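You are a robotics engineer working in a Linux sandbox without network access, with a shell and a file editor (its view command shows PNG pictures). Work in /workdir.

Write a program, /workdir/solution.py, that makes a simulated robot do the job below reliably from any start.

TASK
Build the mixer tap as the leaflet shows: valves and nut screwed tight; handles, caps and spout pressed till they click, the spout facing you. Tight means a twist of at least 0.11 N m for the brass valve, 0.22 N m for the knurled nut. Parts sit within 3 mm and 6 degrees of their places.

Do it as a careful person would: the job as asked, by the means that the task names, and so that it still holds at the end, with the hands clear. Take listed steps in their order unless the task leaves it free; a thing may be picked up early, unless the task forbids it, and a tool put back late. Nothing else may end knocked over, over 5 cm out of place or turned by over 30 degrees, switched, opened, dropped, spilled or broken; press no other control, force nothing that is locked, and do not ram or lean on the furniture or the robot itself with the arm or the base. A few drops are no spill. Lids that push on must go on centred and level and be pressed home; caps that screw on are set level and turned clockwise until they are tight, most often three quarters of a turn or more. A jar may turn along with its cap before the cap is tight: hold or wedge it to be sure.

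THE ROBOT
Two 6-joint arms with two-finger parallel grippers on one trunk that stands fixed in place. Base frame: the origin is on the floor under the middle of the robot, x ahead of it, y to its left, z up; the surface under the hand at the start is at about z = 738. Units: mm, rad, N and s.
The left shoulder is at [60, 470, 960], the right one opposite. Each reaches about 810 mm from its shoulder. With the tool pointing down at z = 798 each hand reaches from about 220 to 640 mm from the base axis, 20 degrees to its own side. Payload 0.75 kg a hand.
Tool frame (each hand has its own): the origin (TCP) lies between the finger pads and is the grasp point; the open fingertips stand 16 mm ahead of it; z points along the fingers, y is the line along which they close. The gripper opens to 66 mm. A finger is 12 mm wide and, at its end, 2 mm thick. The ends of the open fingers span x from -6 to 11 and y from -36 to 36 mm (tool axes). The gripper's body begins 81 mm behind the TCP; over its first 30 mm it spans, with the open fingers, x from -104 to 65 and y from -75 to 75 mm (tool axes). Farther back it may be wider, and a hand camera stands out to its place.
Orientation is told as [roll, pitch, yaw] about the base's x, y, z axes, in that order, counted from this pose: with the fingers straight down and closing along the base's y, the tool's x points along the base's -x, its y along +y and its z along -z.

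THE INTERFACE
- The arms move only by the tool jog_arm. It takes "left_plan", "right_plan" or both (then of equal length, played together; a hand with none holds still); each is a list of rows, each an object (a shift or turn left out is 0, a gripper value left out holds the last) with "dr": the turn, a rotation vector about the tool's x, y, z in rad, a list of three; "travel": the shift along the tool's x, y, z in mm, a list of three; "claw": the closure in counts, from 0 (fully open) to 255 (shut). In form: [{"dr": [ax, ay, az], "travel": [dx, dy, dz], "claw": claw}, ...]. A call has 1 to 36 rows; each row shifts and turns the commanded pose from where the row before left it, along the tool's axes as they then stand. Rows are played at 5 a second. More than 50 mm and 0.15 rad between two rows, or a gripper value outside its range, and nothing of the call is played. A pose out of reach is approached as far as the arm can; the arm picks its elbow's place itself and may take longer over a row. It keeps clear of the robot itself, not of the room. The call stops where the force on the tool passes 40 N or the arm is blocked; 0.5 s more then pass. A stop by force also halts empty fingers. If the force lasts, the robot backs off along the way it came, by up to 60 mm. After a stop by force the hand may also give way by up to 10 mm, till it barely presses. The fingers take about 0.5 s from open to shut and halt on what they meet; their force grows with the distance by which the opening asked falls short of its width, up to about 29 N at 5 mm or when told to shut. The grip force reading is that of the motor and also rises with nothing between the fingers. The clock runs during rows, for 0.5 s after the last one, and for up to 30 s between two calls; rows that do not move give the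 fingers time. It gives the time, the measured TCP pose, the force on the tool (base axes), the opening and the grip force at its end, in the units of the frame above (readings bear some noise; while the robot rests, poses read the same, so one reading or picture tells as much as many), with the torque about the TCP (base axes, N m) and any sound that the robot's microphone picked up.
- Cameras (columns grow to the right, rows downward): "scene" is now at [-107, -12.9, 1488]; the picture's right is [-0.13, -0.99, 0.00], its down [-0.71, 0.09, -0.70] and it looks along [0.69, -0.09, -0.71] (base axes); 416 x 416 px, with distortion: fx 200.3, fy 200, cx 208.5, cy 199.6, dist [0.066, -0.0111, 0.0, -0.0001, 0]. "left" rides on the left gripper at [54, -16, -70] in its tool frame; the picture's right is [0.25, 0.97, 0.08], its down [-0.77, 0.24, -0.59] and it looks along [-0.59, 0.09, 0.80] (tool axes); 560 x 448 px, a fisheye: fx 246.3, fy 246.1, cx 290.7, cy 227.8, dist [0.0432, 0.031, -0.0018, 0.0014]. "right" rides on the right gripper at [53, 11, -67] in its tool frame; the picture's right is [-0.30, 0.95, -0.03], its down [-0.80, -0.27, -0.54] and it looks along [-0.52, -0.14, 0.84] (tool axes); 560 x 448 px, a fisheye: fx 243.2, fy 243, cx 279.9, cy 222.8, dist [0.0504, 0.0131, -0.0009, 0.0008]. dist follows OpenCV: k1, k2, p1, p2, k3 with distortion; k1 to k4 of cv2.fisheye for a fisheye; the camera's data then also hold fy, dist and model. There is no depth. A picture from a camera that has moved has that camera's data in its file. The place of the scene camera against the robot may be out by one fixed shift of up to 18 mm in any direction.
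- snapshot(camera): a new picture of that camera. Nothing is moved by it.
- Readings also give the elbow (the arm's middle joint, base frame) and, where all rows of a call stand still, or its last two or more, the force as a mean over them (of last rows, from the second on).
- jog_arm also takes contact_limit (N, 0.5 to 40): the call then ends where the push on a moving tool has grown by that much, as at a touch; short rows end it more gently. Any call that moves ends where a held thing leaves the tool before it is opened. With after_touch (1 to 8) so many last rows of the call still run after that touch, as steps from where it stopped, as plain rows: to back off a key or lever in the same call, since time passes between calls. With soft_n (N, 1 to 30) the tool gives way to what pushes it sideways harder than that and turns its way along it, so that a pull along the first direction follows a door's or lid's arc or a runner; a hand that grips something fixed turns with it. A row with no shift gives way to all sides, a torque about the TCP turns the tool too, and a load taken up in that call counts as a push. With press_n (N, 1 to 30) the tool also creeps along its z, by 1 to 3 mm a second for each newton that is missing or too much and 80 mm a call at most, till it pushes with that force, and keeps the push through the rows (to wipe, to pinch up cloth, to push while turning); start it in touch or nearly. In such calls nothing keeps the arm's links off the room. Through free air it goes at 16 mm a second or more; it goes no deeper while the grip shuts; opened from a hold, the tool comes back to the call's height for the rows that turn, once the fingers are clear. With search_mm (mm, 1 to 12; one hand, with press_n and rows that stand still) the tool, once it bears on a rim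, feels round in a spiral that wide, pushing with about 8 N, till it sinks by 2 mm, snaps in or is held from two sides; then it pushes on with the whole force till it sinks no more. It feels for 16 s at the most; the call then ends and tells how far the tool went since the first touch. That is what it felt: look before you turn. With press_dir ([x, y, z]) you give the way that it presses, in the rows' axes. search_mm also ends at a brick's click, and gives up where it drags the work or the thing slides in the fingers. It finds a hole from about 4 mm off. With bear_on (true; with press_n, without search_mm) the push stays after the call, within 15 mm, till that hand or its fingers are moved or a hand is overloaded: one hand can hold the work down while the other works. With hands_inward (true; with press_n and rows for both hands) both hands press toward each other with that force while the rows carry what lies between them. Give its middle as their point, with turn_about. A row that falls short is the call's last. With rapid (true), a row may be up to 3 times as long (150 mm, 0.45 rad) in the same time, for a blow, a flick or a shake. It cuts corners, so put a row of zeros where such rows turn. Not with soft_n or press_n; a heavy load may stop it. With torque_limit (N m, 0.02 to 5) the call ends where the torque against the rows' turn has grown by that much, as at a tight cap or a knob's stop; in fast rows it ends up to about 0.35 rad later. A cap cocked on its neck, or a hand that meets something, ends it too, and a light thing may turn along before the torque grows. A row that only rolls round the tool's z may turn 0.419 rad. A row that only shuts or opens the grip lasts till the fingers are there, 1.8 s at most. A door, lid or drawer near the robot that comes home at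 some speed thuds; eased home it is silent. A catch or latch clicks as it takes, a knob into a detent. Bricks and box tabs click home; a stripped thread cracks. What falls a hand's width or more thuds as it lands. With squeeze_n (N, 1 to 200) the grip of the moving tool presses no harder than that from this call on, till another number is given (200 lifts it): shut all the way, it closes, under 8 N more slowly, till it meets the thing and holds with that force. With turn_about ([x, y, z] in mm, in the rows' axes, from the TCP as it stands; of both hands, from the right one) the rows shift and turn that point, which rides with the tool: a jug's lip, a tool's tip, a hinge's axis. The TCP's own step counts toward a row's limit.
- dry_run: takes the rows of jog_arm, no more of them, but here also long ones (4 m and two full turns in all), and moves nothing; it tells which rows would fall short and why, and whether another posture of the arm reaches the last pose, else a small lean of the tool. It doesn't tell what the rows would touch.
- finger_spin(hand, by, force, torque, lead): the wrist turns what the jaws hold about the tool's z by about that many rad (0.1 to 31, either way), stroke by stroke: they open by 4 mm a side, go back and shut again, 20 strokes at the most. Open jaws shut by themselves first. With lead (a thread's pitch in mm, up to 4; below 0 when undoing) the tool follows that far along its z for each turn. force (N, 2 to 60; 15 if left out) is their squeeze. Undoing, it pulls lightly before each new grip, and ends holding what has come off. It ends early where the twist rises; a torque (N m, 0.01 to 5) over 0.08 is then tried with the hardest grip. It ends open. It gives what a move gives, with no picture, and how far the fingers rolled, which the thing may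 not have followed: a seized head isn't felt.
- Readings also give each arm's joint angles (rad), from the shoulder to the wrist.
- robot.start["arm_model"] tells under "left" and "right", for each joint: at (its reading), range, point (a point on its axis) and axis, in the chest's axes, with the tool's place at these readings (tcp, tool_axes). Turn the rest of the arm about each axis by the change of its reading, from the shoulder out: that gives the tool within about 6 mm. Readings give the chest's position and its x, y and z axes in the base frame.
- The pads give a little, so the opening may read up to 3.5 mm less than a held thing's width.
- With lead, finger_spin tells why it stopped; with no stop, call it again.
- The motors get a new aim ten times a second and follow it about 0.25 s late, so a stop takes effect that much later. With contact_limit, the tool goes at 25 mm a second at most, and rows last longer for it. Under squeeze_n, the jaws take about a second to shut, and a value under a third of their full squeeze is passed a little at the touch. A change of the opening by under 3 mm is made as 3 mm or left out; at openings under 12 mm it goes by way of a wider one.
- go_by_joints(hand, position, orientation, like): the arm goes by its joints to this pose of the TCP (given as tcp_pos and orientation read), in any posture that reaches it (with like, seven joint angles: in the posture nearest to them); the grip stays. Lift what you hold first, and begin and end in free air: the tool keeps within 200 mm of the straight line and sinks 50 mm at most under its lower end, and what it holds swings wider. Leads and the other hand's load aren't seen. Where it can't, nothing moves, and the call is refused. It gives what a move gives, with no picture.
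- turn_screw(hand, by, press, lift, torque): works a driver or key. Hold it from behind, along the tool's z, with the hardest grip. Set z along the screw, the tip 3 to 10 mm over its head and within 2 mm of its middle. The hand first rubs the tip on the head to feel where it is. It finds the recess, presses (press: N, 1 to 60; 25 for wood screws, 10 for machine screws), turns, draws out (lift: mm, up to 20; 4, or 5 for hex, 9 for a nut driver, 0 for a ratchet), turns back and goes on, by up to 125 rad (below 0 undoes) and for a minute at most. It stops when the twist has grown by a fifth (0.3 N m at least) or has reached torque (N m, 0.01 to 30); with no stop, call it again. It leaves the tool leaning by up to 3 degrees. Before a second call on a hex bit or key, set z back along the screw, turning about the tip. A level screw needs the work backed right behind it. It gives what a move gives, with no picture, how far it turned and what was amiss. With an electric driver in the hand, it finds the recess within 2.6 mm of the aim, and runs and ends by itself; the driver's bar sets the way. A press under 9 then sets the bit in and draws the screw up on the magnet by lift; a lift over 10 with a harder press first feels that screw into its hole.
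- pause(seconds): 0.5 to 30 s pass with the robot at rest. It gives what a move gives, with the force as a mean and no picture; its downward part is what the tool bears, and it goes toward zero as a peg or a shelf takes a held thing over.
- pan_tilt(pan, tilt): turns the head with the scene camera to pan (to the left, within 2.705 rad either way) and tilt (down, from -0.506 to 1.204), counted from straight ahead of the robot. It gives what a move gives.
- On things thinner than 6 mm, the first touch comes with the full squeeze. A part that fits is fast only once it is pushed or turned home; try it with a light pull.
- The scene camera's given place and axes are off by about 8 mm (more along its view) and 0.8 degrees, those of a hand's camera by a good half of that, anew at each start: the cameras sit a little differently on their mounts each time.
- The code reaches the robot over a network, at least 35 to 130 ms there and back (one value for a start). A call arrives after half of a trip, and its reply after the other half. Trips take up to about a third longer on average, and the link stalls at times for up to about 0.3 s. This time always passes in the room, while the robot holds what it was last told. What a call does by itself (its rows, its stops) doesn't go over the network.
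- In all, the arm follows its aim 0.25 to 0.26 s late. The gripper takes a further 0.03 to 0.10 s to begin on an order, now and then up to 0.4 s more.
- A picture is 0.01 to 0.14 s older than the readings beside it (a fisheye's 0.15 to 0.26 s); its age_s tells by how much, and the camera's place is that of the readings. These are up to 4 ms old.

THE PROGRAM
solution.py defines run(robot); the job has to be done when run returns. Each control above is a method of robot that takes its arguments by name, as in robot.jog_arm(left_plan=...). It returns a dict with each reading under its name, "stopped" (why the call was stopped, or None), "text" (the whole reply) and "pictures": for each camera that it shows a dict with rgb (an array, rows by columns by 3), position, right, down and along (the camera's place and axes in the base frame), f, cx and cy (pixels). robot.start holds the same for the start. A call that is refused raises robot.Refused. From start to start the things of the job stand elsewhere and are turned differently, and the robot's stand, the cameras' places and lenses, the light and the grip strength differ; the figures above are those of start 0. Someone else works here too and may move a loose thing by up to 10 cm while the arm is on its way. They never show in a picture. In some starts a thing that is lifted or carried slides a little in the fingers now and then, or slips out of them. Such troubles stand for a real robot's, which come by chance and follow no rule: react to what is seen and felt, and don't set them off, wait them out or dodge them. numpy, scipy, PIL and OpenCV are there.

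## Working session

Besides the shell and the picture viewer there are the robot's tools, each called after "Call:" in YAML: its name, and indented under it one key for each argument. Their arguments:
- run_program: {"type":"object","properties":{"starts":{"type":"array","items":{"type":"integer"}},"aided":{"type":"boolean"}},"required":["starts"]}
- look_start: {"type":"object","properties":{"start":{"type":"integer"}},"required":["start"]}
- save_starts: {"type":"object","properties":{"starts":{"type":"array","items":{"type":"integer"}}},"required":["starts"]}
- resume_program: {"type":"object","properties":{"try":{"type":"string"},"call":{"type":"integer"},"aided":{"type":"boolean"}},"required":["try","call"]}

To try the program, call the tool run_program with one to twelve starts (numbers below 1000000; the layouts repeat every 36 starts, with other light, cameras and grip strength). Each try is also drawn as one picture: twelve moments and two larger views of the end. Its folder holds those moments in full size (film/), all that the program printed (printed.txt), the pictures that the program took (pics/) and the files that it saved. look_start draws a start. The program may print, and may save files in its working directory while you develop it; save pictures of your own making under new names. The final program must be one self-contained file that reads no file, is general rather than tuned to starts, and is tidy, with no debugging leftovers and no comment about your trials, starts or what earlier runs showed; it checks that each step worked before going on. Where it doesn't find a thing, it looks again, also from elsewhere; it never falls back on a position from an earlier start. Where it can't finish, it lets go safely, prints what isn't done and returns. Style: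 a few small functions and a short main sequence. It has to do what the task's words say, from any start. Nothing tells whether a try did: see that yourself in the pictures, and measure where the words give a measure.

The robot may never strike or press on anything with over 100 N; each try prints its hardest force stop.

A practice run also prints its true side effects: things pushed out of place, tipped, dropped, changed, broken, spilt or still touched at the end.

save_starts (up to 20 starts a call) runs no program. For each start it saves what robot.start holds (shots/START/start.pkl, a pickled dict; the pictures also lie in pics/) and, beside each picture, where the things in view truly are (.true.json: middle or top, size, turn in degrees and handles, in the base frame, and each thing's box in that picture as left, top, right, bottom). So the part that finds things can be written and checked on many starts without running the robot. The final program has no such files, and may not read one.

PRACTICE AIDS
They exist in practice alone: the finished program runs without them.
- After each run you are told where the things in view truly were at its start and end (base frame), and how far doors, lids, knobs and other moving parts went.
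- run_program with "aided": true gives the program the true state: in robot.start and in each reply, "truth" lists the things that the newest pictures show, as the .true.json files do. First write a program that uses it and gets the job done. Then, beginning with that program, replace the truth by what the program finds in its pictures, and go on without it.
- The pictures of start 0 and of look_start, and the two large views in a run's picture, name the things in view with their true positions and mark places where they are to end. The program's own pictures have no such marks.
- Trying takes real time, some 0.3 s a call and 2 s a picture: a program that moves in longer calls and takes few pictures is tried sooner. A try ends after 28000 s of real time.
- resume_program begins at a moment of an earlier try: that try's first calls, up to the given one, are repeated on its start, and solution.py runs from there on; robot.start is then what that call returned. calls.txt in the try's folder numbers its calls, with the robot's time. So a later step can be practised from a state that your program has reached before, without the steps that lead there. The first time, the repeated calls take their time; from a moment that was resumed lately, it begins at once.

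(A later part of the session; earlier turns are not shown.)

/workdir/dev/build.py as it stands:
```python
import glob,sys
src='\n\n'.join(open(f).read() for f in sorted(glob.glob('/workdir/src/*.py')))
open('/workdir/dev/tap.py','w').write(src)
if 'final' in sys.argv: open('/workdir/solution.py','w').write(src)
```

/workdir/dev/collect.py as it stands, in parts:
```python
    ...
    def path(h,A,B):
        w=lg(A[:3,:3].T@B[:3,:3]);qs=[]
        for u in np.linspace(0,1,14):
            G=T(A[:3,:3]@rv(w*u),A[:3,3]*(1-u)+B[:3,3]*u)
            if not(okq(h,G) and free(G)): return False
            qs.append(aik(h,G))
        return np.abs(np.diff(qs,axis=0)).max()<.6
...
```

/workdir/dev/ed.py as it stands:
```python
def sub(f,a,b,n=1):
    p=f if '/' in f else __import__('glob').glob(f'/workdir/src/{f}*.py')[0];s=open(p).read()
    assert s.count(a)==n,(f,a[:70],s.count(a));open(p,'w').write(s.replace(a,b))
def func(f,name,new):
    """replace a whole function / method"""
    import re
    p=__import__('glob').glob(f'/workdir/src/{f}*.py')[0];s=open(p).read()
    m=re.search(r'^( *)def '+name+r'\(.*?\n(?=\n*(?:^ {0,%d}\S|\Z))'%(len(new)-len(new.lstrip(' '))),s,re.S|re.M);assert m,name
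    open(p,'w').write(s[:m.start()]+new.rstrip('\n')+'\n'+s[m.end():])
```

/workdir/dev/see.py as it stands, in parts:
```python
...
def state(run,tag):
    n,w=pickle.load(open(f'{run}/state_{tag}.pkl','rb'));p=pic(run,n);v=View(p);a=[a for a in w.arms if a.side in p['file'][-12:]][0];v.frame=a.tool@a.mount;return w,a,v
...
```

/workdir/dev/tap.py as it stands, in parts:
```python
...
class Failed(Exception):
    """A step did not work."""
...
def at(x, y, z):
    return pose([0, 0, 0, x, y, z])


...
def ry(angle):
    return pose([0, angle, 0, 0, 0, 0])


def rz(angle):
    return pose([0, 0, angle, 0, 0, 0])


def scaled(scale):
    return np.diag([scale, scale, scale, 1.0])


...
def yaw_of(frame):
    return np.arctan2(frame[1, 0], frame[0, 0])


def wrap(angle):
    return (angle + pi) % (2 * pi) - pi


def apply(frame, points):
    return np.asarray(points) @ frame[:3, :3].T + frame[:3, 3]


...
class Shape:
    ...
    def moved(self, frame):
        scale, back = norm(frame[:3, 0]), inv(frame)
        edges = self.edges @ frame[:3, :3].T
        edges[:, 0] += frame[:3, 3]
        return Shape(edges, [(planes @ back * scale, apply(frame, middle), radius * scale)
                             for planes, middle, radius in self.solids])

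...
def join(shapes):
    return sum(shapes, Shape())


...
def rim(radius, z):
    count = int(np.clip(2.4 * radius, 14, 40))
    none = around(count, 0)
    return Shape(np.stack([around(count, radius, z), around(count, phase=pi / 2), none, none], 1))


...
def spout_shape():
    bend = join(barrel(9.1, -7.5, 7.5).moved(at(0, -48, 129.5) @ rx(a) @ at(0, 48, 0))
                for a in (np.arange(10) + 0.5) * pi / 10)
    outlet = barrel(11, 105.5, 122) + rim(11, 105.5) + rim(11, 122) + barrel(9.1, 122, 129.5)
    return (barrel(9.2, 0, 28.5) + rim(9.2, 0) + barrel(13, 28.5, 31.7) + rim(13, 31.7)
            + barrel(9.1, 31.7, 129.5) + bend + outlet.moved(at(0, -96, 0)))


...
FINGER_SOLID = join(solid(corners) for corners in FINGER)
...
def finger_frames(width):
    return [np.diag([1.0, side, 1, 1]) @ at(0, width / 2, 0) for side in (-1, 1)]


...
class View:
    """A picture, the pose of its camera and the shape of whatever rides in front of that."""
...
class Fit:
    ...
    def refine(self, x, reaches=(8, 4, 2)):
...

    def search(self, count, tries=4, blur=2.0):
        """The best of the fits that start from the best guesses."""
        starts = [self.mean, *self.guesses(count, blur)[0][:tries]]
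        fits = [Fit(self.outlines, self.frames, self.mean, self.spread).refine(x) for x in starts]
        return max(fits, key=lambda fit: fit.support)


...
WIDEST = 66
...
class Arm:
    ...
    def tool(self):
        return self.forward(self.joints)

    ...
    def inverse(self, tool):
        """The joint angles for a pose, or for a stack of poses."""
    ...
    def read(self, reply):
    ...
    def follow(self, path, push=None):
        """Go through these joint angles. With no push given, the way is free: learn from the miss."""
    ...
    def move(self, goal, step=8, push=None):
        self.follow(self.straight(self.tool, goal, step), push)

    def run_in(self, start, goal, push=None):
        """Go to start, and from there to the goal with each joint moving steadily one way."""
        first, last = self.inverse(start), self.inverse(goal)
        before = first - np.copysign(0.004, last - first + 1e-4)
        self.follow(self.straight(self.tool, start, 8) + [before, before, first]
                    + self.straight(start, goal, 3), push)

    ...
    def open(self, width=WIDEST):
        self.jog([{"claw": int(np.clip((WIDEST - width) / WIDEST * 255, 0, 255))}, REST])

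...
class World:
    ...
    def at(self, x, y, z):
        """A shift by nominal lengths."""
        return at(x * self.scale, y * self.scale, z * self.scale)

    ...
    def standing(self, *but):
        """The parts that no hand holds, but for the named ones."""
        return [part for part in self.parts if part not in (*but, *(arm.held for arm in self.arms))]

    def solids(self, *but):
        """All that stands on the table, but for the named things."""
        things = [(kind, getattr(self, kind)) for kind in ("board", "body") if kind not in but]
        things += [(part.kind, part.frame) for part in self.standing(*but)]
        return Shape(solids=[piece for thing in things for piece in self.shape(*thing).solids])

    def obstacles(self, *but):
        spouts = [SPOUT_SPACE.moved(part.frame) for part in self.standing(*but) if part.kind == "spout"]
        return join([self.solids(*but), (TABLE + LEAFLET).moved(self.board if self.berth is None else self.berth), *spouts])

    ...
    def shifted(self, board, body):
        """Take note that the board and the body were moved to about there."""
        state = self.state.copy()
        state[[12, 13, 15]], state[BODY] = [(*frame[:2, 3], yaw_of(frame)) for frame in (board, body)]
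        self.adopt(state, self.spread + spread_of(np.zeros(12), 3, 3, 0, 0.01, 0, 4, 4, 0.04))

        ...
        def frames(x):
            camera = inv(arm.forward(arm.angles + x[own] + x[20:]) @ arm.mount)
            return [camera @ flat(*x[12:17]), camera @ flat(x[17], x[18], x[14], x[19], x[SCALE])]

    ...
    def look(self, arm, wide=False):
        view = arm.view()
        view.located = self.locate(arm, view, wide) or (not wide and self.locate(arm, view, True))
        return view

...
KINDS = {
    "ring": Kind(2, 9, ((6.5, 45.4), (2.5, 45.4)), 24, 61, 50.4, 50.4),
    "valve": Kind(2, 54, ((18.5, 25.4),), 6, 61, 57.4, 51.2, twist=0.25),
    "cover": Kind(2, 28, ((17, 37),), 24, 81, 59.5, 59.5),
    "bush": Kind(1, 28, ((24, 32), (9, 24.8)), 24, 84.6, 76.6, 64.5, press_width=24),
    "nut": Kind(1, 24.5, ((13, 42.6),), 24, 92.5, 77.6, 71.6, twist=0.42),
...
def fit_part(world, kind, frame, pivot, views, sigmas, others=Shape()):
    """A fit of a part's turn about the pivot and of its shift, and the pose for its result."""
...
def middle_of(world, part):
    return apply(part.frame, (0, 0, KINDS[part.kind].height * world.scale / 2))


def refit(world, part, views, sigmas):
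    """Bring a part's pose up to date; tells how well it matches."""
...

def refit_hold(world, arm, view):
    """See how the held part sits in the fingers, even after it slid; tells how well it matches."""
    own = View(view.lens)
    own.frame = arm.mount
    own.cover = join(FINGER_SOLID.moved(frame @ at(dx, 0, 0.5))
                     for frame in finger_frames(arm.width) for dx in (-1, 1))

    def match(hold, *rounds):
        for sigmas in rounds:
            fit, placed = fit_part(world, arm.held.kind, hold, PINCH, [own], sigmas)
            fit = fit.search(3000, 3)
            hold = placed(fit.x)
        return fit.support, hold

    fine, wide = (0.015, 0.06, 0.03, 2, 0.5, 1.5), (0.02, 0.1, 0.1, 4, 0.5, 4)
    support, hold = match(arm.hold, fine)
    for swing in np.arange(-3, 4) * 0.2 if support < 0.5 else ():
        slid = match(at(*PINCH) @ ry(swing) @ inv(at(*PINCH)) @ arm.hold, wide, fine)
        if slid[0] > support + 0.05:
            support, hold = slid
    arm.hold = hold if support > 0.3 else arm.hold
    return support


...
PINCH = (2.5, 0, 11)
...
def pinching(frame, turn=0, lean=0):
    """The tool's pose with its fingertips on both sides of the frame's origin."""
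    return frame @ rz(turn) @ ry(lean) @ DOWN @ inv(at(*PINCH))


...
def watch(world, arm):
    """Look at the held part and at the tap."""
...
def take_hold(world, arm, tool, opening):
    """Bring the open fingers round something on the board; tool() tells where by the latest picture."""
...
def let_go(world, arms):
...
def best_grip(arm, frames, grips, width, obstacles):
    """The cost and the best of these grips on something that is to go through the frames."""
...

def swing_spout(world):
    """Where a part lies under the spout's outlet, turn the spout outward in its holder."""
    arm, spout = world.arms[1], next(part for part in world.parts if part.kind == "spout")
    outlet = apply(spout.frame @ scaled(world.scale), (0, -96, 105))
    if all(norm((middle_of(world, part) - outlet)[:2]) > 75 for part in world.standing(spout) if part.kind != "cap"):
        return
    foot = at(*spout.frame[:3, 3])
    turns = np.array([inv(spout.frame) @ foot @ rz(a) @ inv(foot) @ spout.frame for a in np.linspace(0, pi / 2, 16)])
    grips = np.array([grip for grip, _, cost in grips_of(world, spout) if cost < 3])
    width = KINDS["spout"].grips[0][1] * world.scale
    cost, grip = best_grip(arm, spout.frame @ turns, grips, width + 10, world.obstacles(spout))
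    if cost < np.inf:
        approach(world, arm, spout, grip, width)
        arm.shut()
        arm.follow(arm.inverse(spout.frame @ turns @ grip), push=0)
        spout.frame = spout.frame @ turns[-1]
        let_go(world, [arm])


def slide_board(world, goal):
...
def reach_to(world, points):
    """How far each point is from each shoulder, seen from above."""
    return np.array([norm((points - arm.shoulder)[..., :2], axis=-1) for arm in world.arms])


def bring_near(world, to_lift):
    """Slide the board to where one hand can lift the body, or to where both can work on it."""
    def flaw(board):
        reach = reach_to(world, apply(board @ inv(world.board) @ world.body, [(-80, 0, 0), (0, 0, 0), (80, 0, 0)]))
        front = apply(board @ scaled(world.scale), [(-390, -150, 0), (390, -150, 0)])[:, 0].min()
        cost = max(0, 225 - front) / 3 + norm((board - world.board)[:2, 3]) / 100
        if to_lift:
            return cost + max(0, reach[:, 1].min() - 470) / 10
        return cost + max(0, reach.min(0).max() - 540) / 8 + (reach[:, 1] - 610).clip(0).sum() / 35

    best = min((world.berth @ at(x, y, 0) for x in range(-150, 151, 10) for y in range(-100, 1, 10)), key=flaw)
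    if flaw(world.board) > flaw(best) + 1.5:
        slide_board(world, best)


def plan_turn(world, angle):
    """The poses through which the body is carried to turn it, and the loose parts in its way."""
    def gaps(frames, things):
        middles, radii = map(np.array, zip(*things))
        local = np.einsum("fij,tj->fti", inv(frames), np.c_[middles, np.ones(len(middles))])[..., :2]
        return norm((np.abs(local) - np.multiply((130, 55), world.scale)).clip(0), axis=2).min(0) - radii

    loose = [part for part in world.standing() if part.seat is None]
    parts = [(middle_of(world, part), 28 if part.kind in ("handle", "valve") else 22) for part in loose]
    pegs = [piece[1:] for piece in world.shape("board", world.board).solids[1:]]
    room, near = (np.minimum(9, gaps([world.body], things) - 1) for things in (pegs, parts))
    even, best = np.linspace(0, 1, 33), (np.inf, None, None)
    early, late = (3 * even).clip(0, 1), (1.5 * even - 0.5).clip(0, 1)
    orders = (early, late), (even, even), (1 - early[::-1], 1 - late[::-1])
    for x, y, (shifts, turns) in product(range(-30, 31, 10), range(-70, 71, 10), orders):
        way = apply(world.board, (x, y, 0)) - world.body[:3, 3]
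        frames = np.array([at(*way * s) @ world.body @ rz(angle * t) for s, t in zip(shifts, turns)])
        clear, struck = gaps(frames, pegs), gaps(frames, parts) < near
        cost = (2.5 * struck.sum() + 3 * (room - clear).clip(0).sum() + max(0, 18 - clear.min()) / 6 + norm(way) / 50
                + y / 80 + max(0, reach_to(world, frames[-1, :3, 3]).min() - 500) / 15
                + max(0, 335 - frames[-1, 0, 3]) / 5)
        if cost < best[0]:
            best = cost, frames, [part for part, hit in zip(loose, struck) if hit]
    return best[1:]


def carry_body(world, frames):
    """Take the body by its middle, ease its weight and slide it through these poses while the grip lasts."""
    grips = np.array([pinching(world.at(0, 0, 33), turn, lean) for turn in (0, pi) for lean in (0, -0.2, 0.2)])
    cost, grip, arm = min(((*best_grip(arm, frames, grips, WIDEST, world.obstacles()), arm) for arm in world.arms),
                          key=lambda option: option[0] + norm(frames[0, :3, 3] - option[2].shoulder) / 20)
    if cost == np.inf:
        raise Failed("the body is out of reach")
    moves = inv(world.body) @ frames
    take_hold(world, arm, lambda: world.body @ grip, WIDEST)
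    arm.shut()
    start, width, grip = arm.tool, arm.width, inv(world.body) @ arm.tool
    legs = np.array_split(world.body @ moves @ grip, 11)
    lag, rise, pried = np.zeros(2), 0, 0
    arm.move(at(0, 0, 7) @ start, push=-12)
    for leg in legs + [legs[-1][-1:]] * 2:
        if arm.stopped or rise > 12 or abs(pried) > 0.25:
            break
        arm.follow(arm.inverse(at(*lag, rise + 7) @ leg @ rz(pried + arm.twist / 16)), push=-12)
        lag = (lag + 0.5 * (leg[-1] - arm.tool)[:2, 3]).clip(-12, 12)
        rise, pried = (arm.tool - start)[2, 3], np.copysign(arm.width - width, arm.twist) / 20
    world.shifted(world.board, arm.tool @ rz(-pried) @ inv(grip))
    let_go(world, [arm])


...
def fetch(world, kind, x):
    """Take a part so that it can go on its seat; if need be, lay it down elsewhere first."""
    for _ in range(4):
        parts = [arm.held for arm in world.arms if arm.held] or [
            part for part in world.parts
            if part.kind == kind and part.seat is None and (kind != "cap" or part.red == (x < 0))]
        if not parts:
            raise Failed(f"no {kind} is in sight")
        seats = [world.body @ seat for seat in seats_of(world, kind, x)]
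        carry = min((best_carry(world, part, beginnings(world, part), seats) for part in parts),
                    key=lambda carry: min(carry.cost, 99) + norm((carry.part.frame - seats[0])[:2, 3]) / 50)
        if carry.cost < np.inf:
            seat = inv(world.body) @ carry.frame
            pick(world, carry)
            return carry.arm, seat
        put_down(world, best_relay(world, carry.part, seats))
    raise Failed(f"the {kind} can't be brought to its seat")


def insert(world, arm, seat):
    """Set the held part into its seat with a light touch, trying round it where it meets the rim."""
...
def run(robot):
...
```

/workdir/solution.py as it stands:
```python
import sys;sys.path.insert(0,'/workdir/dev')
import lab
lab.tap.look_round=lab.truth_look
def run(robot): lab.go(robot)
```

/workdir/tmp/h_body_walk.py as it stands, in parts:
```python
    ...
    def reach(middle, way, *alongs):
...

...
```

```bash
cd /workdir && export OMP_NUM_THREADS=1 OPENBLAS_NUM_THREADS=1 && cat > tmp/e.py <<'E'
import sys;sys.path.insert(0,'/workdir/dev')
from ed import *
sub('b','+ rim(13, 31.7)\n','+ rim(13, 31.7) + rim(9.4, 31.8)\n')
sub('h','max(0, reach[:, 1].min() - 470) / 10','max(0, reach[:, 1].min() - 425) / 18')
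sub('h','range(-150, 151, 10) for y','range(-160, 201, 10) for y')
sub('h','''    lag, rise, pried = np.zeros(2), 0, 0
''','''    rise, pried = 0, 0
''')
sub('h','at(*lag, rise + 7)','at(0, 0, min(rise + 8, 14))')
sub('h','''        lag = (lag + 0.5 * (leg[-1] - arm.tool)[:2, 3]).clip(-12, 12)
''','')
sub('h','arm.stopped or rise > 12 or abs(pried) > 0.25','arm.stopped or abs(pried) > 0.25 or (rise > 12 and abs(arm.twist) > 0.3)')
sub('h','''    world.shifted(world.board, arm.tool @ rz(-pried) @ inv(grip))
''','''    arm.move(at(0, 0, -rise) @ arm.tool, 2, push=-6 * (not arm.stopped))
    world.shifted(world.board, arm.tool @ rz(-pried) @ inv(grip))
''')
sub('h','''        cost = (2.5 * struck.sum()''','''        before, after = reach_to(world, frames[[0, -1], :3, 3]).min(0)
        cost = (2.5 * struck.sum()''')
sub('h','''                + y / 80 + max(0, reach_to(world, frames[-1, :3, 3]).min() - 500) / 15
                + max(0, 335 - frames[-1, 0, 3]) / 5)''','''                + max(0, before - after) / 30 + max(0, after - 480) / 15 + max(0, 335 - frames[-1, 0, 3]) / 5)''')
func('h','swing_spout','''def swing_spout(world):
    """Where a part lies under the spout's outlet, swing the spout outward in its holder."""
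    arm, spout = world.arms[1], world.loose("spout")[0]
    outlet = apply(spout.frame @ scaled(world.scale), (0, -96, 105))
    if all(norm((middle_of(world, part) - outlet)[:2]) > 75 for part in world.standing(spout) if part.kind != "cap"):
        return
    foot, angle = at(*spout.frame[:3, 3]), wrap(pi / 2 - yaw_of(inv(world.board) @ spout.frame))
    turns = np.array([inv(spout.frame) @ foot @ rz(a) @ inv(foot) @ spout.frame for a in np.linspace(0, angle, 20)])
    grips = np.array([pinching(world.at(0, -48, 175), turn) for turn in (-pi / 2, pi / 2)])
    cost, grip = best_grip(arm, spout.frame @ turns, grips, WIDEST, world.obstacles(spout))
    if cost < np.inf:
        take_hold(world, arm, lambda: spout.frame @ grip, WIDEST)
        arm.open(26)
        arm.follow(arm.inverse(spout.frame @ turns @ grip), push=0)
        spout.frame = spout.frame @ turns[-1]
        let_go(world, [arm])
        if refit(world, spout, [world.look(arm)], (0.02, 0.02, 0.15, 3, 3, 0.5)) < 0.35:
            raise Failed("the spout did not swing")
''')
sub('e','''    def solids(self, *but):''','''    def loose(self, kind, red=False):
        parts = [part for part in self.parts if (part.kind, part.red) == (kind, red) and part.seat is None]
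        if not parts:
            raise Failed(f"no {kind} is in sight")
        return parts

    def solids(self, *but):''')
sub('i','''        parts = [arm.held for arm in world.arms if arm.held] or [
            part for part in world.parts
            if part.kind == kind and part.seat is None and (kind != "cap" or part.red == (x < 0))]
        if not parts:
            raise Failed(f"no {kind} is in sight")
''','''        parts = [arm.held for arm in world.arms if arm.held] or world.loose(kind, kind == "cap" and x < 0)
''')
func('f','refit_hold','''def refit_hold(world, arm, views, hold):
    """See how the held part sits in the fingers, given how it sat; tells how well it matches."""
    views = [View(view.lens) for view in views]
    for view in views:
        view.frame = arm.mount
        view.cover = join(FINGER_SOLID.moved(frame @ at(dx, 0, 0.5))
                          for frame in finger_frames(arm.width) for dx in (-1, 1))

    def match(frame, *rounds):
        for sigmas in rounds:
            fit, placed = fit_part(world, arm.held.kind, frame, PINCH, views, sigmas)
            fit = fit.search(3000, 3, 1.5, (4, 2))
            frame = placed(fit.x)
        return fit.support, frame

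    fine, wide = (0.012, 0.015, 0.02, 1, 0.5, 1), (0.02, 0.1, 0.1, 4, 0.5, 4)
    support, arm.hold = match(hold, fine, fine)
    slid = max((match(at(*PINCH) @ ry(swing) @ inv(at(*PINCH)) @ hold, wide, fine)
                for swing in (np.arange(-3, 4) * 0.2 if support < 0.45 else [0])), key=lambda pair: pair[0])
    if slid[0] > max(0.35, support + 0.07):
        support, arm.hold = slid
    return support
''')
sub('c','''    def search(self, count, tries=4, blur=2.0):''','''    def search(self, count, tries=4, blur=2.0, reaches=(8, 4, 2)):''')
sub('c','.refine(x) for x in starts]','.refine(x, reaches) for x in starts]')
func('g','watch','''def watch(world, arm, *ways):
    """Look at the held part and at the tap: where the hand is, and after each of these run-ins."""
    hold, views = arm.hold, []
    for way in (None, *ways):
        if way:
            arm.run_in(*way)
        views.append(world.look(arm))
        if not views[-1].located:
            raise Failed("the tap is not where it was")
        if arm.width < 3 or refit_hold(world, arm, views, hold) < 0.3:
            raise Failed(f"the {arm.held.kind} has slipped")
''')
E
python tmp/e.py && python dev/build.py && cat > tmp/hold.py <<'E'
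import sys,re;sys.path.insert(0,'/workdir/dev')
from see import *
from multiprocessing import Pool
def one(run):
    out=[];L=open(run+'/out.txt').read().split('\n')
    for i,l in enumerate(L):
        if '   got' in l and '   hold' in L[i+1] and '   hold' in L[i+2]:
            n=[re.match(r'\[(\d+)',L[i+j])[1] for j in (1,2)];S=[state(run,k) for k in n];w,a,v=S[1];h0=S[0][1].hold;old=a.hold
            T=np.array(re.search(r'T\[(.*)\]',L[i+2])[1].split(),float);tt=L[i+2].split()[-2:]
            s=refit_hold(w,a,[x[2] for x in S],h0)
            k=a.held.kind;mid=(0,-47*(k=='spout'),KINDS[k].height/2);f=lambda h:(apply(inv(w.body)@a.tool@h@scaled(w.scale),mid)[:2]/w.scale-T[:2]).round(1)
            M=inv(w.body)@a.tool@a.hold
            out.append(f'{k} {run[-7:]} {n[1]} s{s:.2f} old{f(old)} new{f(a.hold)} z{M[2,3]/w.scale-T[2]:.1f} y{np.degrees(yaw_of(M)):.0f} t{np.degrees(np.arccos(M[2,2])):.1f} {tt}')
    return out
if __name__=='__main__':
    for l in sorted(sum(Pool(2).map(one,sys.argv[2:]),[])):
        if re.match(sys.argv[1],l): print(l)
E
python tmp/hold.py 'valve|spout|handle' runs/026_* runs/028_*
```

```text
handle start21 638 s0.54 old[-0.2 -1.3] new[ 0.  -1.2] z-0.0 y89 t0.5 ['y92', 't1']
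handle start21 772 s0.62 old[ 0.5 -0.8] new[ 0.5 -0.8] z-0.2 y88 t0.2 ['y89', 't1']
handle start25 813 s0.60 old[ 0.5 -0.6] new[ 0.3 -1. ] z-0.0 y-92 t0.8 ['y-93', 't0']
handle start25 846 s0.55 old[-0.8 -1.4] new[-1.  -1.6] z-0.2 y-1 t0.9 ['y0', 't0']
handle start28 766 s0.65 old[-0.4 -1.7] new[-0.3 -1.7] z0.7 y90 t0.4 ['y91', 't1']
handle start28 806 s0.53 old[-1.4  0.2] new[-1.2  0.2] z1.2 y-179 t0.2 ['y179', 't1']
handle start32 614 s0.60 old[ 0.3 -0.1] new[ 0.3 -0.1] z0.8 y-179 t0.4 ['y180', 't1']
handle start32 645 s0.63 old[-1.9  0.5] new[-1.9  0.5] z0.5 y180 t0.2 ['y181', 't0']
spout start28 908 s0.52 old[-1.6 -0.9] new[-1.5 -0.4] z4.7 y-0 t0.1 ['y2', 't3']
spout start32 774 s0.56 old[-0.4 -1.2] new[ 0.5 -1.1] z2.4 y-0 t0.8 ['y0', 't4']
valve start16 223 s0.45 old[0.3 0.2] new[0.1 0.4] z-0.4 y135 t0.7 ['y136', 't1']
valve start16 333 s0.58 old[1.5 0.3] new[1.5 0.3] z-1.5 y45 t0.3 ['y44', 't1']
valve start21 180 s0.50 old[-0.6 -0.6] new[-0.6 -0.5] z-0.6 y30 t0.8 ['y30', 't1']
valve start21 295 s0.63 old[-0.1 -0. ] new[-0.1  0. ] z-1.1 y-165 t0.4 ['y195', 't2']
valve start25 227 s0.58 old[ 0.1 -0.3] new[ 0.3 -0.4] z-1.1 y45 t1.8 ['y45', 't1']
valve start25 349 s0.43 old[-0.3  1.1] new[-0.   0.2] z0.1 y0 t0.2 ['y1', 't2']
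valve start28 234 s0.54 old[-1.   0.5] new[ 0.4 -0.1] z-0.3 y60 t0.3 ['y59', 't1']
valve start28 300 s0.56 old[ 0.3 -0.3] new[ 0.3 -0.1] z-0.7 y165 t0.2 ['y164', 't2']
valve start28 415 s0.55 old[0.2 0.3] new[0.4 0.2] z-1.9 y45 t1.1 ['y45', 't1']
valve start32 235 s0.54 old[0.5 1.4] new[0.5 1.5] z0.3 y-60 t0.3 ['y-60', 't1']
valve start32 314 s0.51 old[-1.  1.] new[-1.   0.9] z1.0 y-30 t0.5 ['y-24', 't1']
```

```bash
cd /workdir && ls && wc -l src/*.py dev/*.py && cat src/a_geometry.py src/b_shapes.py
```

```text
dev
pics
runs
shots
solution.py
src
start0
tmp
    73 src/a_geometry.py
   183 src/b_shapes.py
   164 src/c_pictures.py
   252 src/d_arm.py
   186 src/e_world.py
   121 src/f_finding.py
   212 src/g_handling.py
   187 src/h_body.py
   220 src/i_assembly.py
     4 dev/build.py
    59 dev/collect.py
    27 dev/ctl.py
     9 dev/ed.py
    78 dev/edge.py
    75 dev/geo.py
   105 dev/lab.py
    19 dev/plot.py
    37 dev/see.py
    73 dev/shapes.py
     4 dev/stub_aided.py
    28 dev/sum.py
  1614 dev/tap.py
  3730 total
"""Build the mixer tap.

The board, the body and the parts are found by fitting their outlines to the pictures. The same
fits tell how far each arm's joint readings are off. Sizes are nominal: they are multiplied by one
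common scale, which is measured as well. Units are mm, rad and N; poses are 4 x 4 matrices.
"""
from dataclasses import dataclass, replace
from itertools import combinations, product

import cv2
import numpy as np
from numpy import pi
from numpy.linalg import inv, norm
from scipy.spatial import ConvexHull
from scipy.spatial.transform import Rotation


class Failed(Exception):
    """A step did not work."""


# ---------------------------------------------------------------- poses

def pose(vector):
    """The pose with this rotation vector and shift."""
    out = np.eye(4)
    out[:3, :3] = cv2.Rodrigues(np.array(vector[:3], float))[0]
    out[:3, 3] = vector[3:]
    return out


def at(x, y, z):
    return pose([0, 0, 0, x, y, z])


def rx(angle):
    return pose([angle, 0, 0, 0, 0, 0])


def ry(angle):
    return pose([0, angle, 0, 0, 0, 0])


def rz(angle):
    return pose([0, 0, angle, 0, 0, 0])


def scaled(scale):
    return np.diag([scale, scale, scale, 1.0])


def turn_of(frame):
    return Rotation.from_matrix(frame[:3, :3]).as_rotvec()


def yaw_of(frame):
    return np.arctan2(frame[1, 0], frame[0, 0])


def wrap(angle):
    return (angle + pi) % (2 * pi) - pi


def apply(frame, points):
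    return np.asarray(points) @ frame[:3, :3].T + frame[:3, 3]


def between(start, end, share):
    """The pose that lies this share of the straight way from start to end."""
    return at(*(end - start)[:3, 3] * share) @ start @ pose([*turn_of(inv(start) @ end) * share, 0, 0, 0])


DOWN = ry(pi)
# ---------------------------------------------------------------- shapes

class Shape:
    """Convex solids and samples of their edges.

    A solid is (planes, middle, radius). A sample is a point, a tangent and two normals: it is
    part of the outline unless both normals face the eye or both face away.
    """

    def __init__(self, edges=(), solids=()):
        self.edges = np.reshape(edges, (-1, 4, 3))
        self.solids = list(solids)

    def __add__(self, other):
        return Shape(np.vstack([self.edges, other.edges]), self.solids + other.solids)

    def moved(self, frame):
        scale, back = norm(frame[:3, 0]), inv(frame)
        edges = self.edges @ frame[:3, :3].T
        edges[:, 0] += frame[:3, 3]
        return Shape(edges, [(planes @ back * scale, apply(frame, middle), radius * scale)
                             for planes, middle, radius in self.solids])

    def hides(self, points, eye):
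        hidden = np.zeros(len(points), bool)
        length = norm(eye - points, axis=1)
        ray = (eye - points) / length[:, None]
        for planes, middle, radius in self.solids:
            off = eye - middle
            near = np.flatnonzero(off @ off - (ray @ off) ** 2 < radius ** 2)
            if len(near):
                rate = ray[near] @ planes[:, :3].T + 1e-9
                cut = -(points[near] @ planes[:, :3].T + planes[:, 3] + 0.2) / rate
                leave = np.where(rate > 0, cut, length[near, None]).min(1)
                hidden[near] |= np.where(rate < 0, cut, 0).max(1) < leave
        return hidden

    def outline(self, eye):
        facing = ((eye - self.edges[:, :1]) * self.edges[:, 2:]).sum(2)
        edges = self.edges[facing.prod(1) <= 0]
        return edges[~self.hides(edges[:, 0], eye)]

    def distance(self, points, most=30):
        """How far each point is at least from the solids."""
        gap = np.full(len(points), float(most))
        low, high = points.min(0), points.max(0)
        for planes, middle, radius in self.solids:
            if norm(middle - middle.clip(low, high)) < radius + most:
                near = ((points - middle) ** 2).sum(1) < (radius + most) ** 2
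                outside = (points[near] @ planes[:, :3].T + planes[:, 3]).max(1)
                gap[near] = np.minimum(gap[near], outside)
        return gap


def solid(corners):
    corners = np.array(corners, float)
    middle = (corners.min(0) + corners.max(0)) / 2
    planes = np.unique(ConvexHull(corners).equations.round(4), axis=0)
    return Shape(solids=[(planes, middle, norm(corners - middle, axis=1).max())])


def line(start, end, step=4):
    way = np.subtract(end, start)
    count = max(1, int(norm(way) / step))
    return Shape([[start + way * (i + 0.5) / count, way / norm(way), 0 * way, 0 * way]
                  for i in range(count)])


def join(shapes):
    return sum(shapes, Shape())


def loop(corners, z, step=5):
    return join(line((*a, z), (*b, z), step) for a, b in zip(corners, np.roll(corners, 1, 0)))


def oblong(x, y, half_x, half_y):
    return np.array([(-1, -1), (1, -1), (1, 1), (-1, 1)]) * (half_x, half_y) + (x, y)


def slab(corners, low, high, step):
    return solid([(*c, z) for c in corners for z in (low, high)]) + loop(corners, high, step)


def prism(corners, low, high, step):
    uprights = join(line((*c, low), (*c, high)) for c in corners)
    return slab(corners, low, high, step) + loop(corners, low, step) + uprights


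def around(count, radius=1.0, z=0.0, phase=0.0):
    angle = np.arange(count) * 2 * pi / count + phase
    return np.c_[radius * np.cos(angle), radius * np.sin(angle), np.full(count, z)]


def rim(radius, z):
    count = int(np.clip(2.4 * radius, 14, 40))
    none = around(count, 0)
    return Shape(np.stack([around(count, radius, z), around(count, phase=pi / 2), none, none], 1))


def turned(profile, step=3.5):
    """A convex solid of revolution with its side lines, from pairs of radius and height."""
    points, samples = np.array([(radius, 0, z) for radius, z in profile], float), []
    normals = np.cross((0, 1, 0), np.diff(points, axis=0))
    for start, end, normal in zip(points, points[1:], normals):
        samples += [(point, way, apply(rz(-pi / 32), normal), apply(rz(pi / 32), normal))
                    for point, way, _, _ in line(start, end, step).edges]
    samples += [(point, (0, 1, 0), *pair) for point, *pair in zip(points[1:], normals, normals[1:])]
    return (join(Shape(samples).moved(rz(i * pi / 16)) for i in range(32))
            + solid(np.vstack([around(20, radius, z) for radius, z in profile])))


def barrel(radius, low, high):
    return turned([(radius, low), (radius, high)])


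def sleeve(radius, bore, low, high):
    return barrel(radius, low, high) + rim(radius, high) + rim(bore, high)


def board_shape():
    socket = sleeve(16.8, 10.1, 0, 13.5)
    cap_seat = barrel(13.2, 0, 12.2) + rim(13.2, 12.2)
    ring_seat = Shape(solids=barrel(17, 0, 8).solids)
    fixtures = [(socket, -190, 0), (socket, 190, 0), (cap_seat, -270, -95), (cap_seat, 270, -95),
                (ring_seat, -190, -95), (ring_seat, 190, -95),
                (barrel(8.6, 0, 14) + rim(8.6, 14), -275, -10),
                (barrel(16.8, 0, 30) + rim(16.8, 0) + rim(16.8, 30), 345, 20)]
    plate = oblong(0, 0, 390, 150)
    return (slab(plate, -12, 0, 12) + loop(plate, -12, 12)
            + join(shape.moved(at(x, y, 0)) for shape, x, y in fixtures))


def body_shape():
    deck = np.vstack([around(16, 27, phase=-pi / 2)[:9, :2] + (83, 0),
                      [(-100, 27), (-107, 24), (-110, 17), (-110, -17), (-107, -24), (-100, -27)]])
    ends = join(sleeve(13.3, 9.9, 50, 61).moved(at(x, 0, 0)) + loop(oblong(x, -42, 25, 9), 24.8)
                for x in (-80, 80))
    return (prism(oblong(0, 0, 129.8, 54.8), 0.2, 24.3, 7) + slab(deck, 24, 48.7, 8)
            + sleeve(16, 13.2, 50, 84.6) + ends)


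def handle_shape():
    spoke = turned([(3.2, 12), (3.2, 18)], 2) + turned([(3.2, 18), (4.8, 23), (4.8, 25.7), (2.5, 27.6)], 1.5)
    return (sleeve(12, 6.9, 0, 25) + rim(12, 0)
            + join(spoke.moved(rz(i * pi / 2) @ at(0, 0, 14.3) @ ry(pi / 2)) for i in range(4)))


def spout_shape():
    bend = join(barrel(9.1, -7.5, 7.5).moved(at(0, -48, 129.5) @ rx(a) @ at(0, 48, 0))
                for a in (np.arange(10) + 0.5) * pi / 10)
    outlet = barrel(11, 105.5, 122) + rim(11, 105.5) + rim(11, 122) + barrel(9.1, 122, 129.5)
    return (barrel(9.2, 0, 28.5) + rim(9.2, 0) + barrel(13, 28.5, 31.7) + rim(13, 31.7) + rim(9.4, 31.8)
            + barrel(9.1, 31.7, 129.5) + bend + outlet.moved(at(0, -96, 0)))


SHAPES = {
    "board": board_shape(),
    "body": body_shape(),
    "ring": barrel(22.7, 0, 7) + rim(22.7, 0) + rim(22.7, 7) + rim(21.3, 9) + rim(14, 9),
    "valve": (barrel(8.9, 0, 11) + rim(8.7, 0) + prism(around(6, 12.5)[:, :2], 11, 25.5, 3.5)
              + barrel(7.9, 26, 31) + rim(7.9, 31) + barrel(3.9, 31, 54) + rim(3.7, 54)),
    "cover": barrel(18.4, 0, 25) + rim(18.5, 0) + rim(18.4, 25) + rim(15.3, 28) + rim(4.5, 28),
    "bush": (barrel(12.4, 0, 20) + rim(12.4, 0) + rim(9.7, 0) + rim(16, 20)
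             + sleeve(16, 9.7, 20, 28)),
    "nut": barrel(21.3, 0, 22) + rim(21.3, 0) + rim(17, 0) + rim(19.7, 24.5) + rim(10.5, 24.5),
    "handle": handle_shape(),
    "cap": barrel(6, 0, 4.3) + rim(6, 0) + barrel(10.3, 4.3, 12.5) + rim(10.3, 4.3) + rim(10.3, 12.5),
    "spout": spout_shape(),
}

# One finger in the tool frame, with y counted from its pad: two solids and its sharpest edges.
FINGER = [[(8.5, 0, 16), (8.5, 1.8, 16), (-1, 0, 16), (-1, 1.8, 16),
           (-27, 7, -54), (22, 7, -54), (20, 27, -41), (-22, 27, -41)],
          [(16, 19, -23), (18, 33, -28), (22, 42, -42), (24, 42, -85), (24, 7, -85),
           (-30, 7, -85), (-30, 42, -85), (-27, 7, -50), (-22, 40, -42), (-17, 19, -23)]]
FINGER_SOLID = join(solid(corners) for corners in FINGER)
FINGER_BACK = line((8.7, 2.6, 14), (17.1, 20.5, -27))
FINGER_PAD = line((7.5, 0.1, 15.9), (0, -0.2, 15.1), 1.8) + line((-1.6, 0, 14), (-26.1, 6.9, -53.9))


def finger_frames(width):
    return [np.diag([1.0, side, 1, 1]) @ at(0, width / 2, 0) for side in (-1, 1)]
```

```bash
cd /workdir && cat src/c_pictures.py
```

```text
# ---------------------------------------------------------------- fitting outlines to pictures

def sample(image, pixels, how=cv2.INTER_LINEAR):
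    where = pixels.astype("f4").reshape(len(pixels), -1, 2)
    return cv2.remap(image, where, None, how).reshape(pixels.shape[:-1] + image.shape[2:])


class View:
    """A picture, the pose of its camera and the shape of whatever rides in front of that."""

    def __init__(self, picture):
        self.lens = picture
        self.image = cv2.GaussianBlur(picture["rgb"].astype("f4"), (0, 0), 0.6)
        axes = np.transpose([picture["right"], picture["down"], picture["along"]])
        self.frame = pose([*turn_of(axes), *picture["position"]])
        self.cover = Shape()
        self.edge_maps = {}

    @property
    def eye(self):
        return self.frame[:3, 3]

    def project(self, points):
        """The pixels of points in the camera's frame."""
        lens, k = self.lens, self.lens["dist"]
        off = np.hypot(points[..., 0], points[..., 1]) + 1e-9
        r = np.arctan2(off, points[..., 2])
        if lens["model"] != "fisheye":
            r, k = np.tan(r.clip(0, 1.05)), (k[0], k[1], k[4], 0)
        s = r * r
        r = r * (1 + s * (k[0] + s * (k[1] + s * (k[2] + s * k[3]))))
        return points[..., :2] * (r / off)[..., None] * (lens["f"], lens["fy"]) + (lens["cx"], lens["cy"])

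    def shows(self, points, others=Shape()):
        local = apply(inv(self.frame), points)
        pixels = self.project(local)
        shown = ((pixels > 4) & (pixels < np.subtract(self.image.shape[1::-1], 5))).all(1)
        shown &= local[:, 2] > 0.47 * norm(local, axis=1)
        shown[shown] = ~(self.cover + others).hides(points[shown], self.eye)
        return shown

    def colours(self, points):
        return sample(self.image, self.project(apply(inv(self.frame), points)))

    def outline(self, shape, frame, others=Shape()):
        """The samples of a shape's edges that this picture should show."""
        edges = shape.outline(apply(inv(frame), self.eye))
        return edges[self.shows(apply(frame, edges[:, 0]), others)]

    def edge_map(self, blur):
        """Strength and doubled direction of the edge at each pixel."""
        if blur not in self.edge_maps:
            image = cv2.GaussianBlur(np.log(self.image + 15), (0, 0), blur)
            gx, gy = cv2.Sobel(image, -1, 1, 0) * blur, cv2.Sobel(image, -1, 0, 1) * blur
            field = np.stack([(gx * gx - gy * gy).sum(2), 2 * (gx * gy).sum(2)], 2)
            self.edge_maps[blur] = field / (norm(field, axis=2, keepdims=True) + 0.7)
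        return self.edge_maps[blur]

    def crossings(self, pixels, normals, reach):
        """Offsets and strengths (0 to 1) of the four best edges along each normal."""
        steps = np.arange(-reach - 1.5, reach + 1.6, 0.5)
        beside = np.array([-1.5, 0, 1.5])[:, None] * (normals[:, None, None, ::-1] * (1, -1))
        across = pixels[:, None] + steps[:, None] * normals[:, None]
        strip = sample(self.image, across[:, :, None] + beside, cv2.INTER_CUBIC)
        strip /= strip.mean((1, 2, 3), keepdims=True) + 15
        jump = (strip[:, 4:] - strip[:, :-4]).mean(2)
        size = np.sqrt(jump.mean(2) ** 2 + 4 * jump.var(2))
        askew = np.abs((strip[:, 3:-3, 2] - strip[:, 3:-3, 0]).mean(2))
        before, here, after = size[:, :-2], size[:, 1:-1], size[:, 2:]
        peak = (here > before) & (here >= after)
        strength = peak * (here - 0.47 * askew).clip(0) ** 2
        offset = steps[3:-3] + peak * (before - after) / np.minimum(before + after - 2 * here, -1e-6) / 4
        best = np.argsort(-strength, 1)[:, :4]
        return (np.take_along_axis(offset, best, 1),
                np.take_along_axis(strength / (strength + 0.15 ** 2), best, 1))


class Fit:
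    """Finds the numbers x for which outlines fall on the edges in pictures.

    outlines holds pairs of a view and edge samples; frames(x) gives for each pair the samples'
    frame as seen from the camera. mean and spread (a covariance) are what is known beforehand.
    """

    def __init__(self, outlines, frames, mean, spread):
        self.outlines, self.frames = outlines, frames
        self.mean, self.spread = np.array(mean, float), spread
        self.x, self.covariance = self.mean, spread
        self.found = [np.zeros(len(edges)) for _, edges in outlines]

    @property
    def support(self):
        """The share of the samples that lie on an edge."""
        return sum(f.sum() for f in self.found) / (sum(map(len, self.found)) + 5)

    def linear(self, x):
        frames = np.array([self.frames(x + d) for d in 1e-4 * np.eye(len(x) + 1, len(x), -1)])
        for i, (view, edges) in enumerate(self.outlines):
            if len(edges):
                turned = edges[:, 0] @ frames[:, i, :3, :3].transpose(0, 2, 1)
                pixels = view.project(turned + frames[:, i, None, :3, 3])
                along = view.project(apply(frames[0, i], edges[:, 0] + 0.2 * edges[:, 1])) - pixels[0]
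                normals = along[:, ::-1] * (1, -1) / (norm(along, axis=1, keepdims=True) + 1e-12)
                yield i, view, pixels[0], normals, (pixels[1:] - pixels[0]) / 1e-4

    def guesses(self, count, blur):
        """Random draws of x, the best matching first, and how well they match."""
        draws = np.random.default_rng(0).standard_normal((count, len(self.mean)))
        draws = (draws @ np.linalg.cholesky(self.spread).T).astype("f4")
        score, total = np.zeros(count), 5
        for _, view, pixels, normals, slopes in self.linear(self.mean):
            some = slice(None, None, 1 + len(pixels) // 150)
            (nx, ny), slopes = normals[some].T, slopes[:, some].astype("f4")
            seen = sample(view.edge_map(blur), pixels[some].astype("f4") + np.tensordot(draws, slopes, 1))
            score += seen.reshape(count, -1) @ np.c_[nx * nx - ny * ny, 2 * nx * ny].astype("f4").ravel()
            total += len(nx)
        order = np.argsort(-score)
        return self.mean + draws[order], score[order] / total

    def refine(self, x, reaches=(8, 4, 2)):
        known = inv(self.spread)
        for reach in reaches:
            rows = [(np.full(len(pixels), i), (slopes * normals).sum(2).T,
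                     *view.crossings(pixels, normals, reach))
                    for i, view, pixels, normals, slopes in self.linear(x)]
            if not rows:
                return self
            owner, slope, offset, strength = map(np.concatenate, zip(*rows))
            step = np.zeros(len(x))
            for sigma in np.geomspace(0.6, 0.25, 6) * reach:
                miss = offset - (slope @ step)[:, None]
                weight = strength * np.exp(-0.5 * (miss / sigma) ** 2)
                weight /= (weight.sum(1, keepdims=True) + 0.15) * 6 * sigma ** 2
                certainty = slope.T @ (slope * weight.sum(1)[:, None]) + known
                pull = slope.T @ (weight * miss).sum(1) + known @ (self.mean - x - step)
                step += np.linalg.solve(certainty, pull)
            x = x + step
        found = (np.sqrt(strength) * np.exp(-0.5 * miss ** 2)).max(1)
        self.x, self.covariance = x, inv((certainty + certainty.T) / 2)
        self.found = [found[owner == i] for i in range(len(self.outlines))]
        return self

    def search(self, count, tries=4, blur=2.0, reaches=(8, 4, 2)):
        """The best of the fits that start from the best guesses."""
        starts = [self.mean, *self.guesses(count, blur)[0][:tries]]
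        fits = [Fit(self.outlines, self.frames, self.mean, self.spread).refine(x, reaches) for x in starts]
        return max(fits, key=lambda fit: fit.support)


def spread_of(*sigmas):
    return np.diag(np.square(np.hstack(sigmas)))


def fit_mount(views, widths, mount):
    """Where a hand's camera truly sits, from pictures of its own fingers."""
    outlines = []
    for view, width in zip(views, widths):
        for frame in finger_frames(width):
            pad_shows = apply(inv(frame), mount[:3, 3])[1] < -10
            finger = FINGER_BACK + FINGER_PAD if pad_shows else FINGER_BACK
            outlines.append((view, finger.moved(frame).edges))
    fit = Fit(outlines, lambda x: [inv(mount @ pose(x))] * len(outlines), np.zeros(6),
              spread_of([0.007] * 3, 3, 3, 8)).search(20000, 8)
    return mount @ pose(fit.x), fit.support
```

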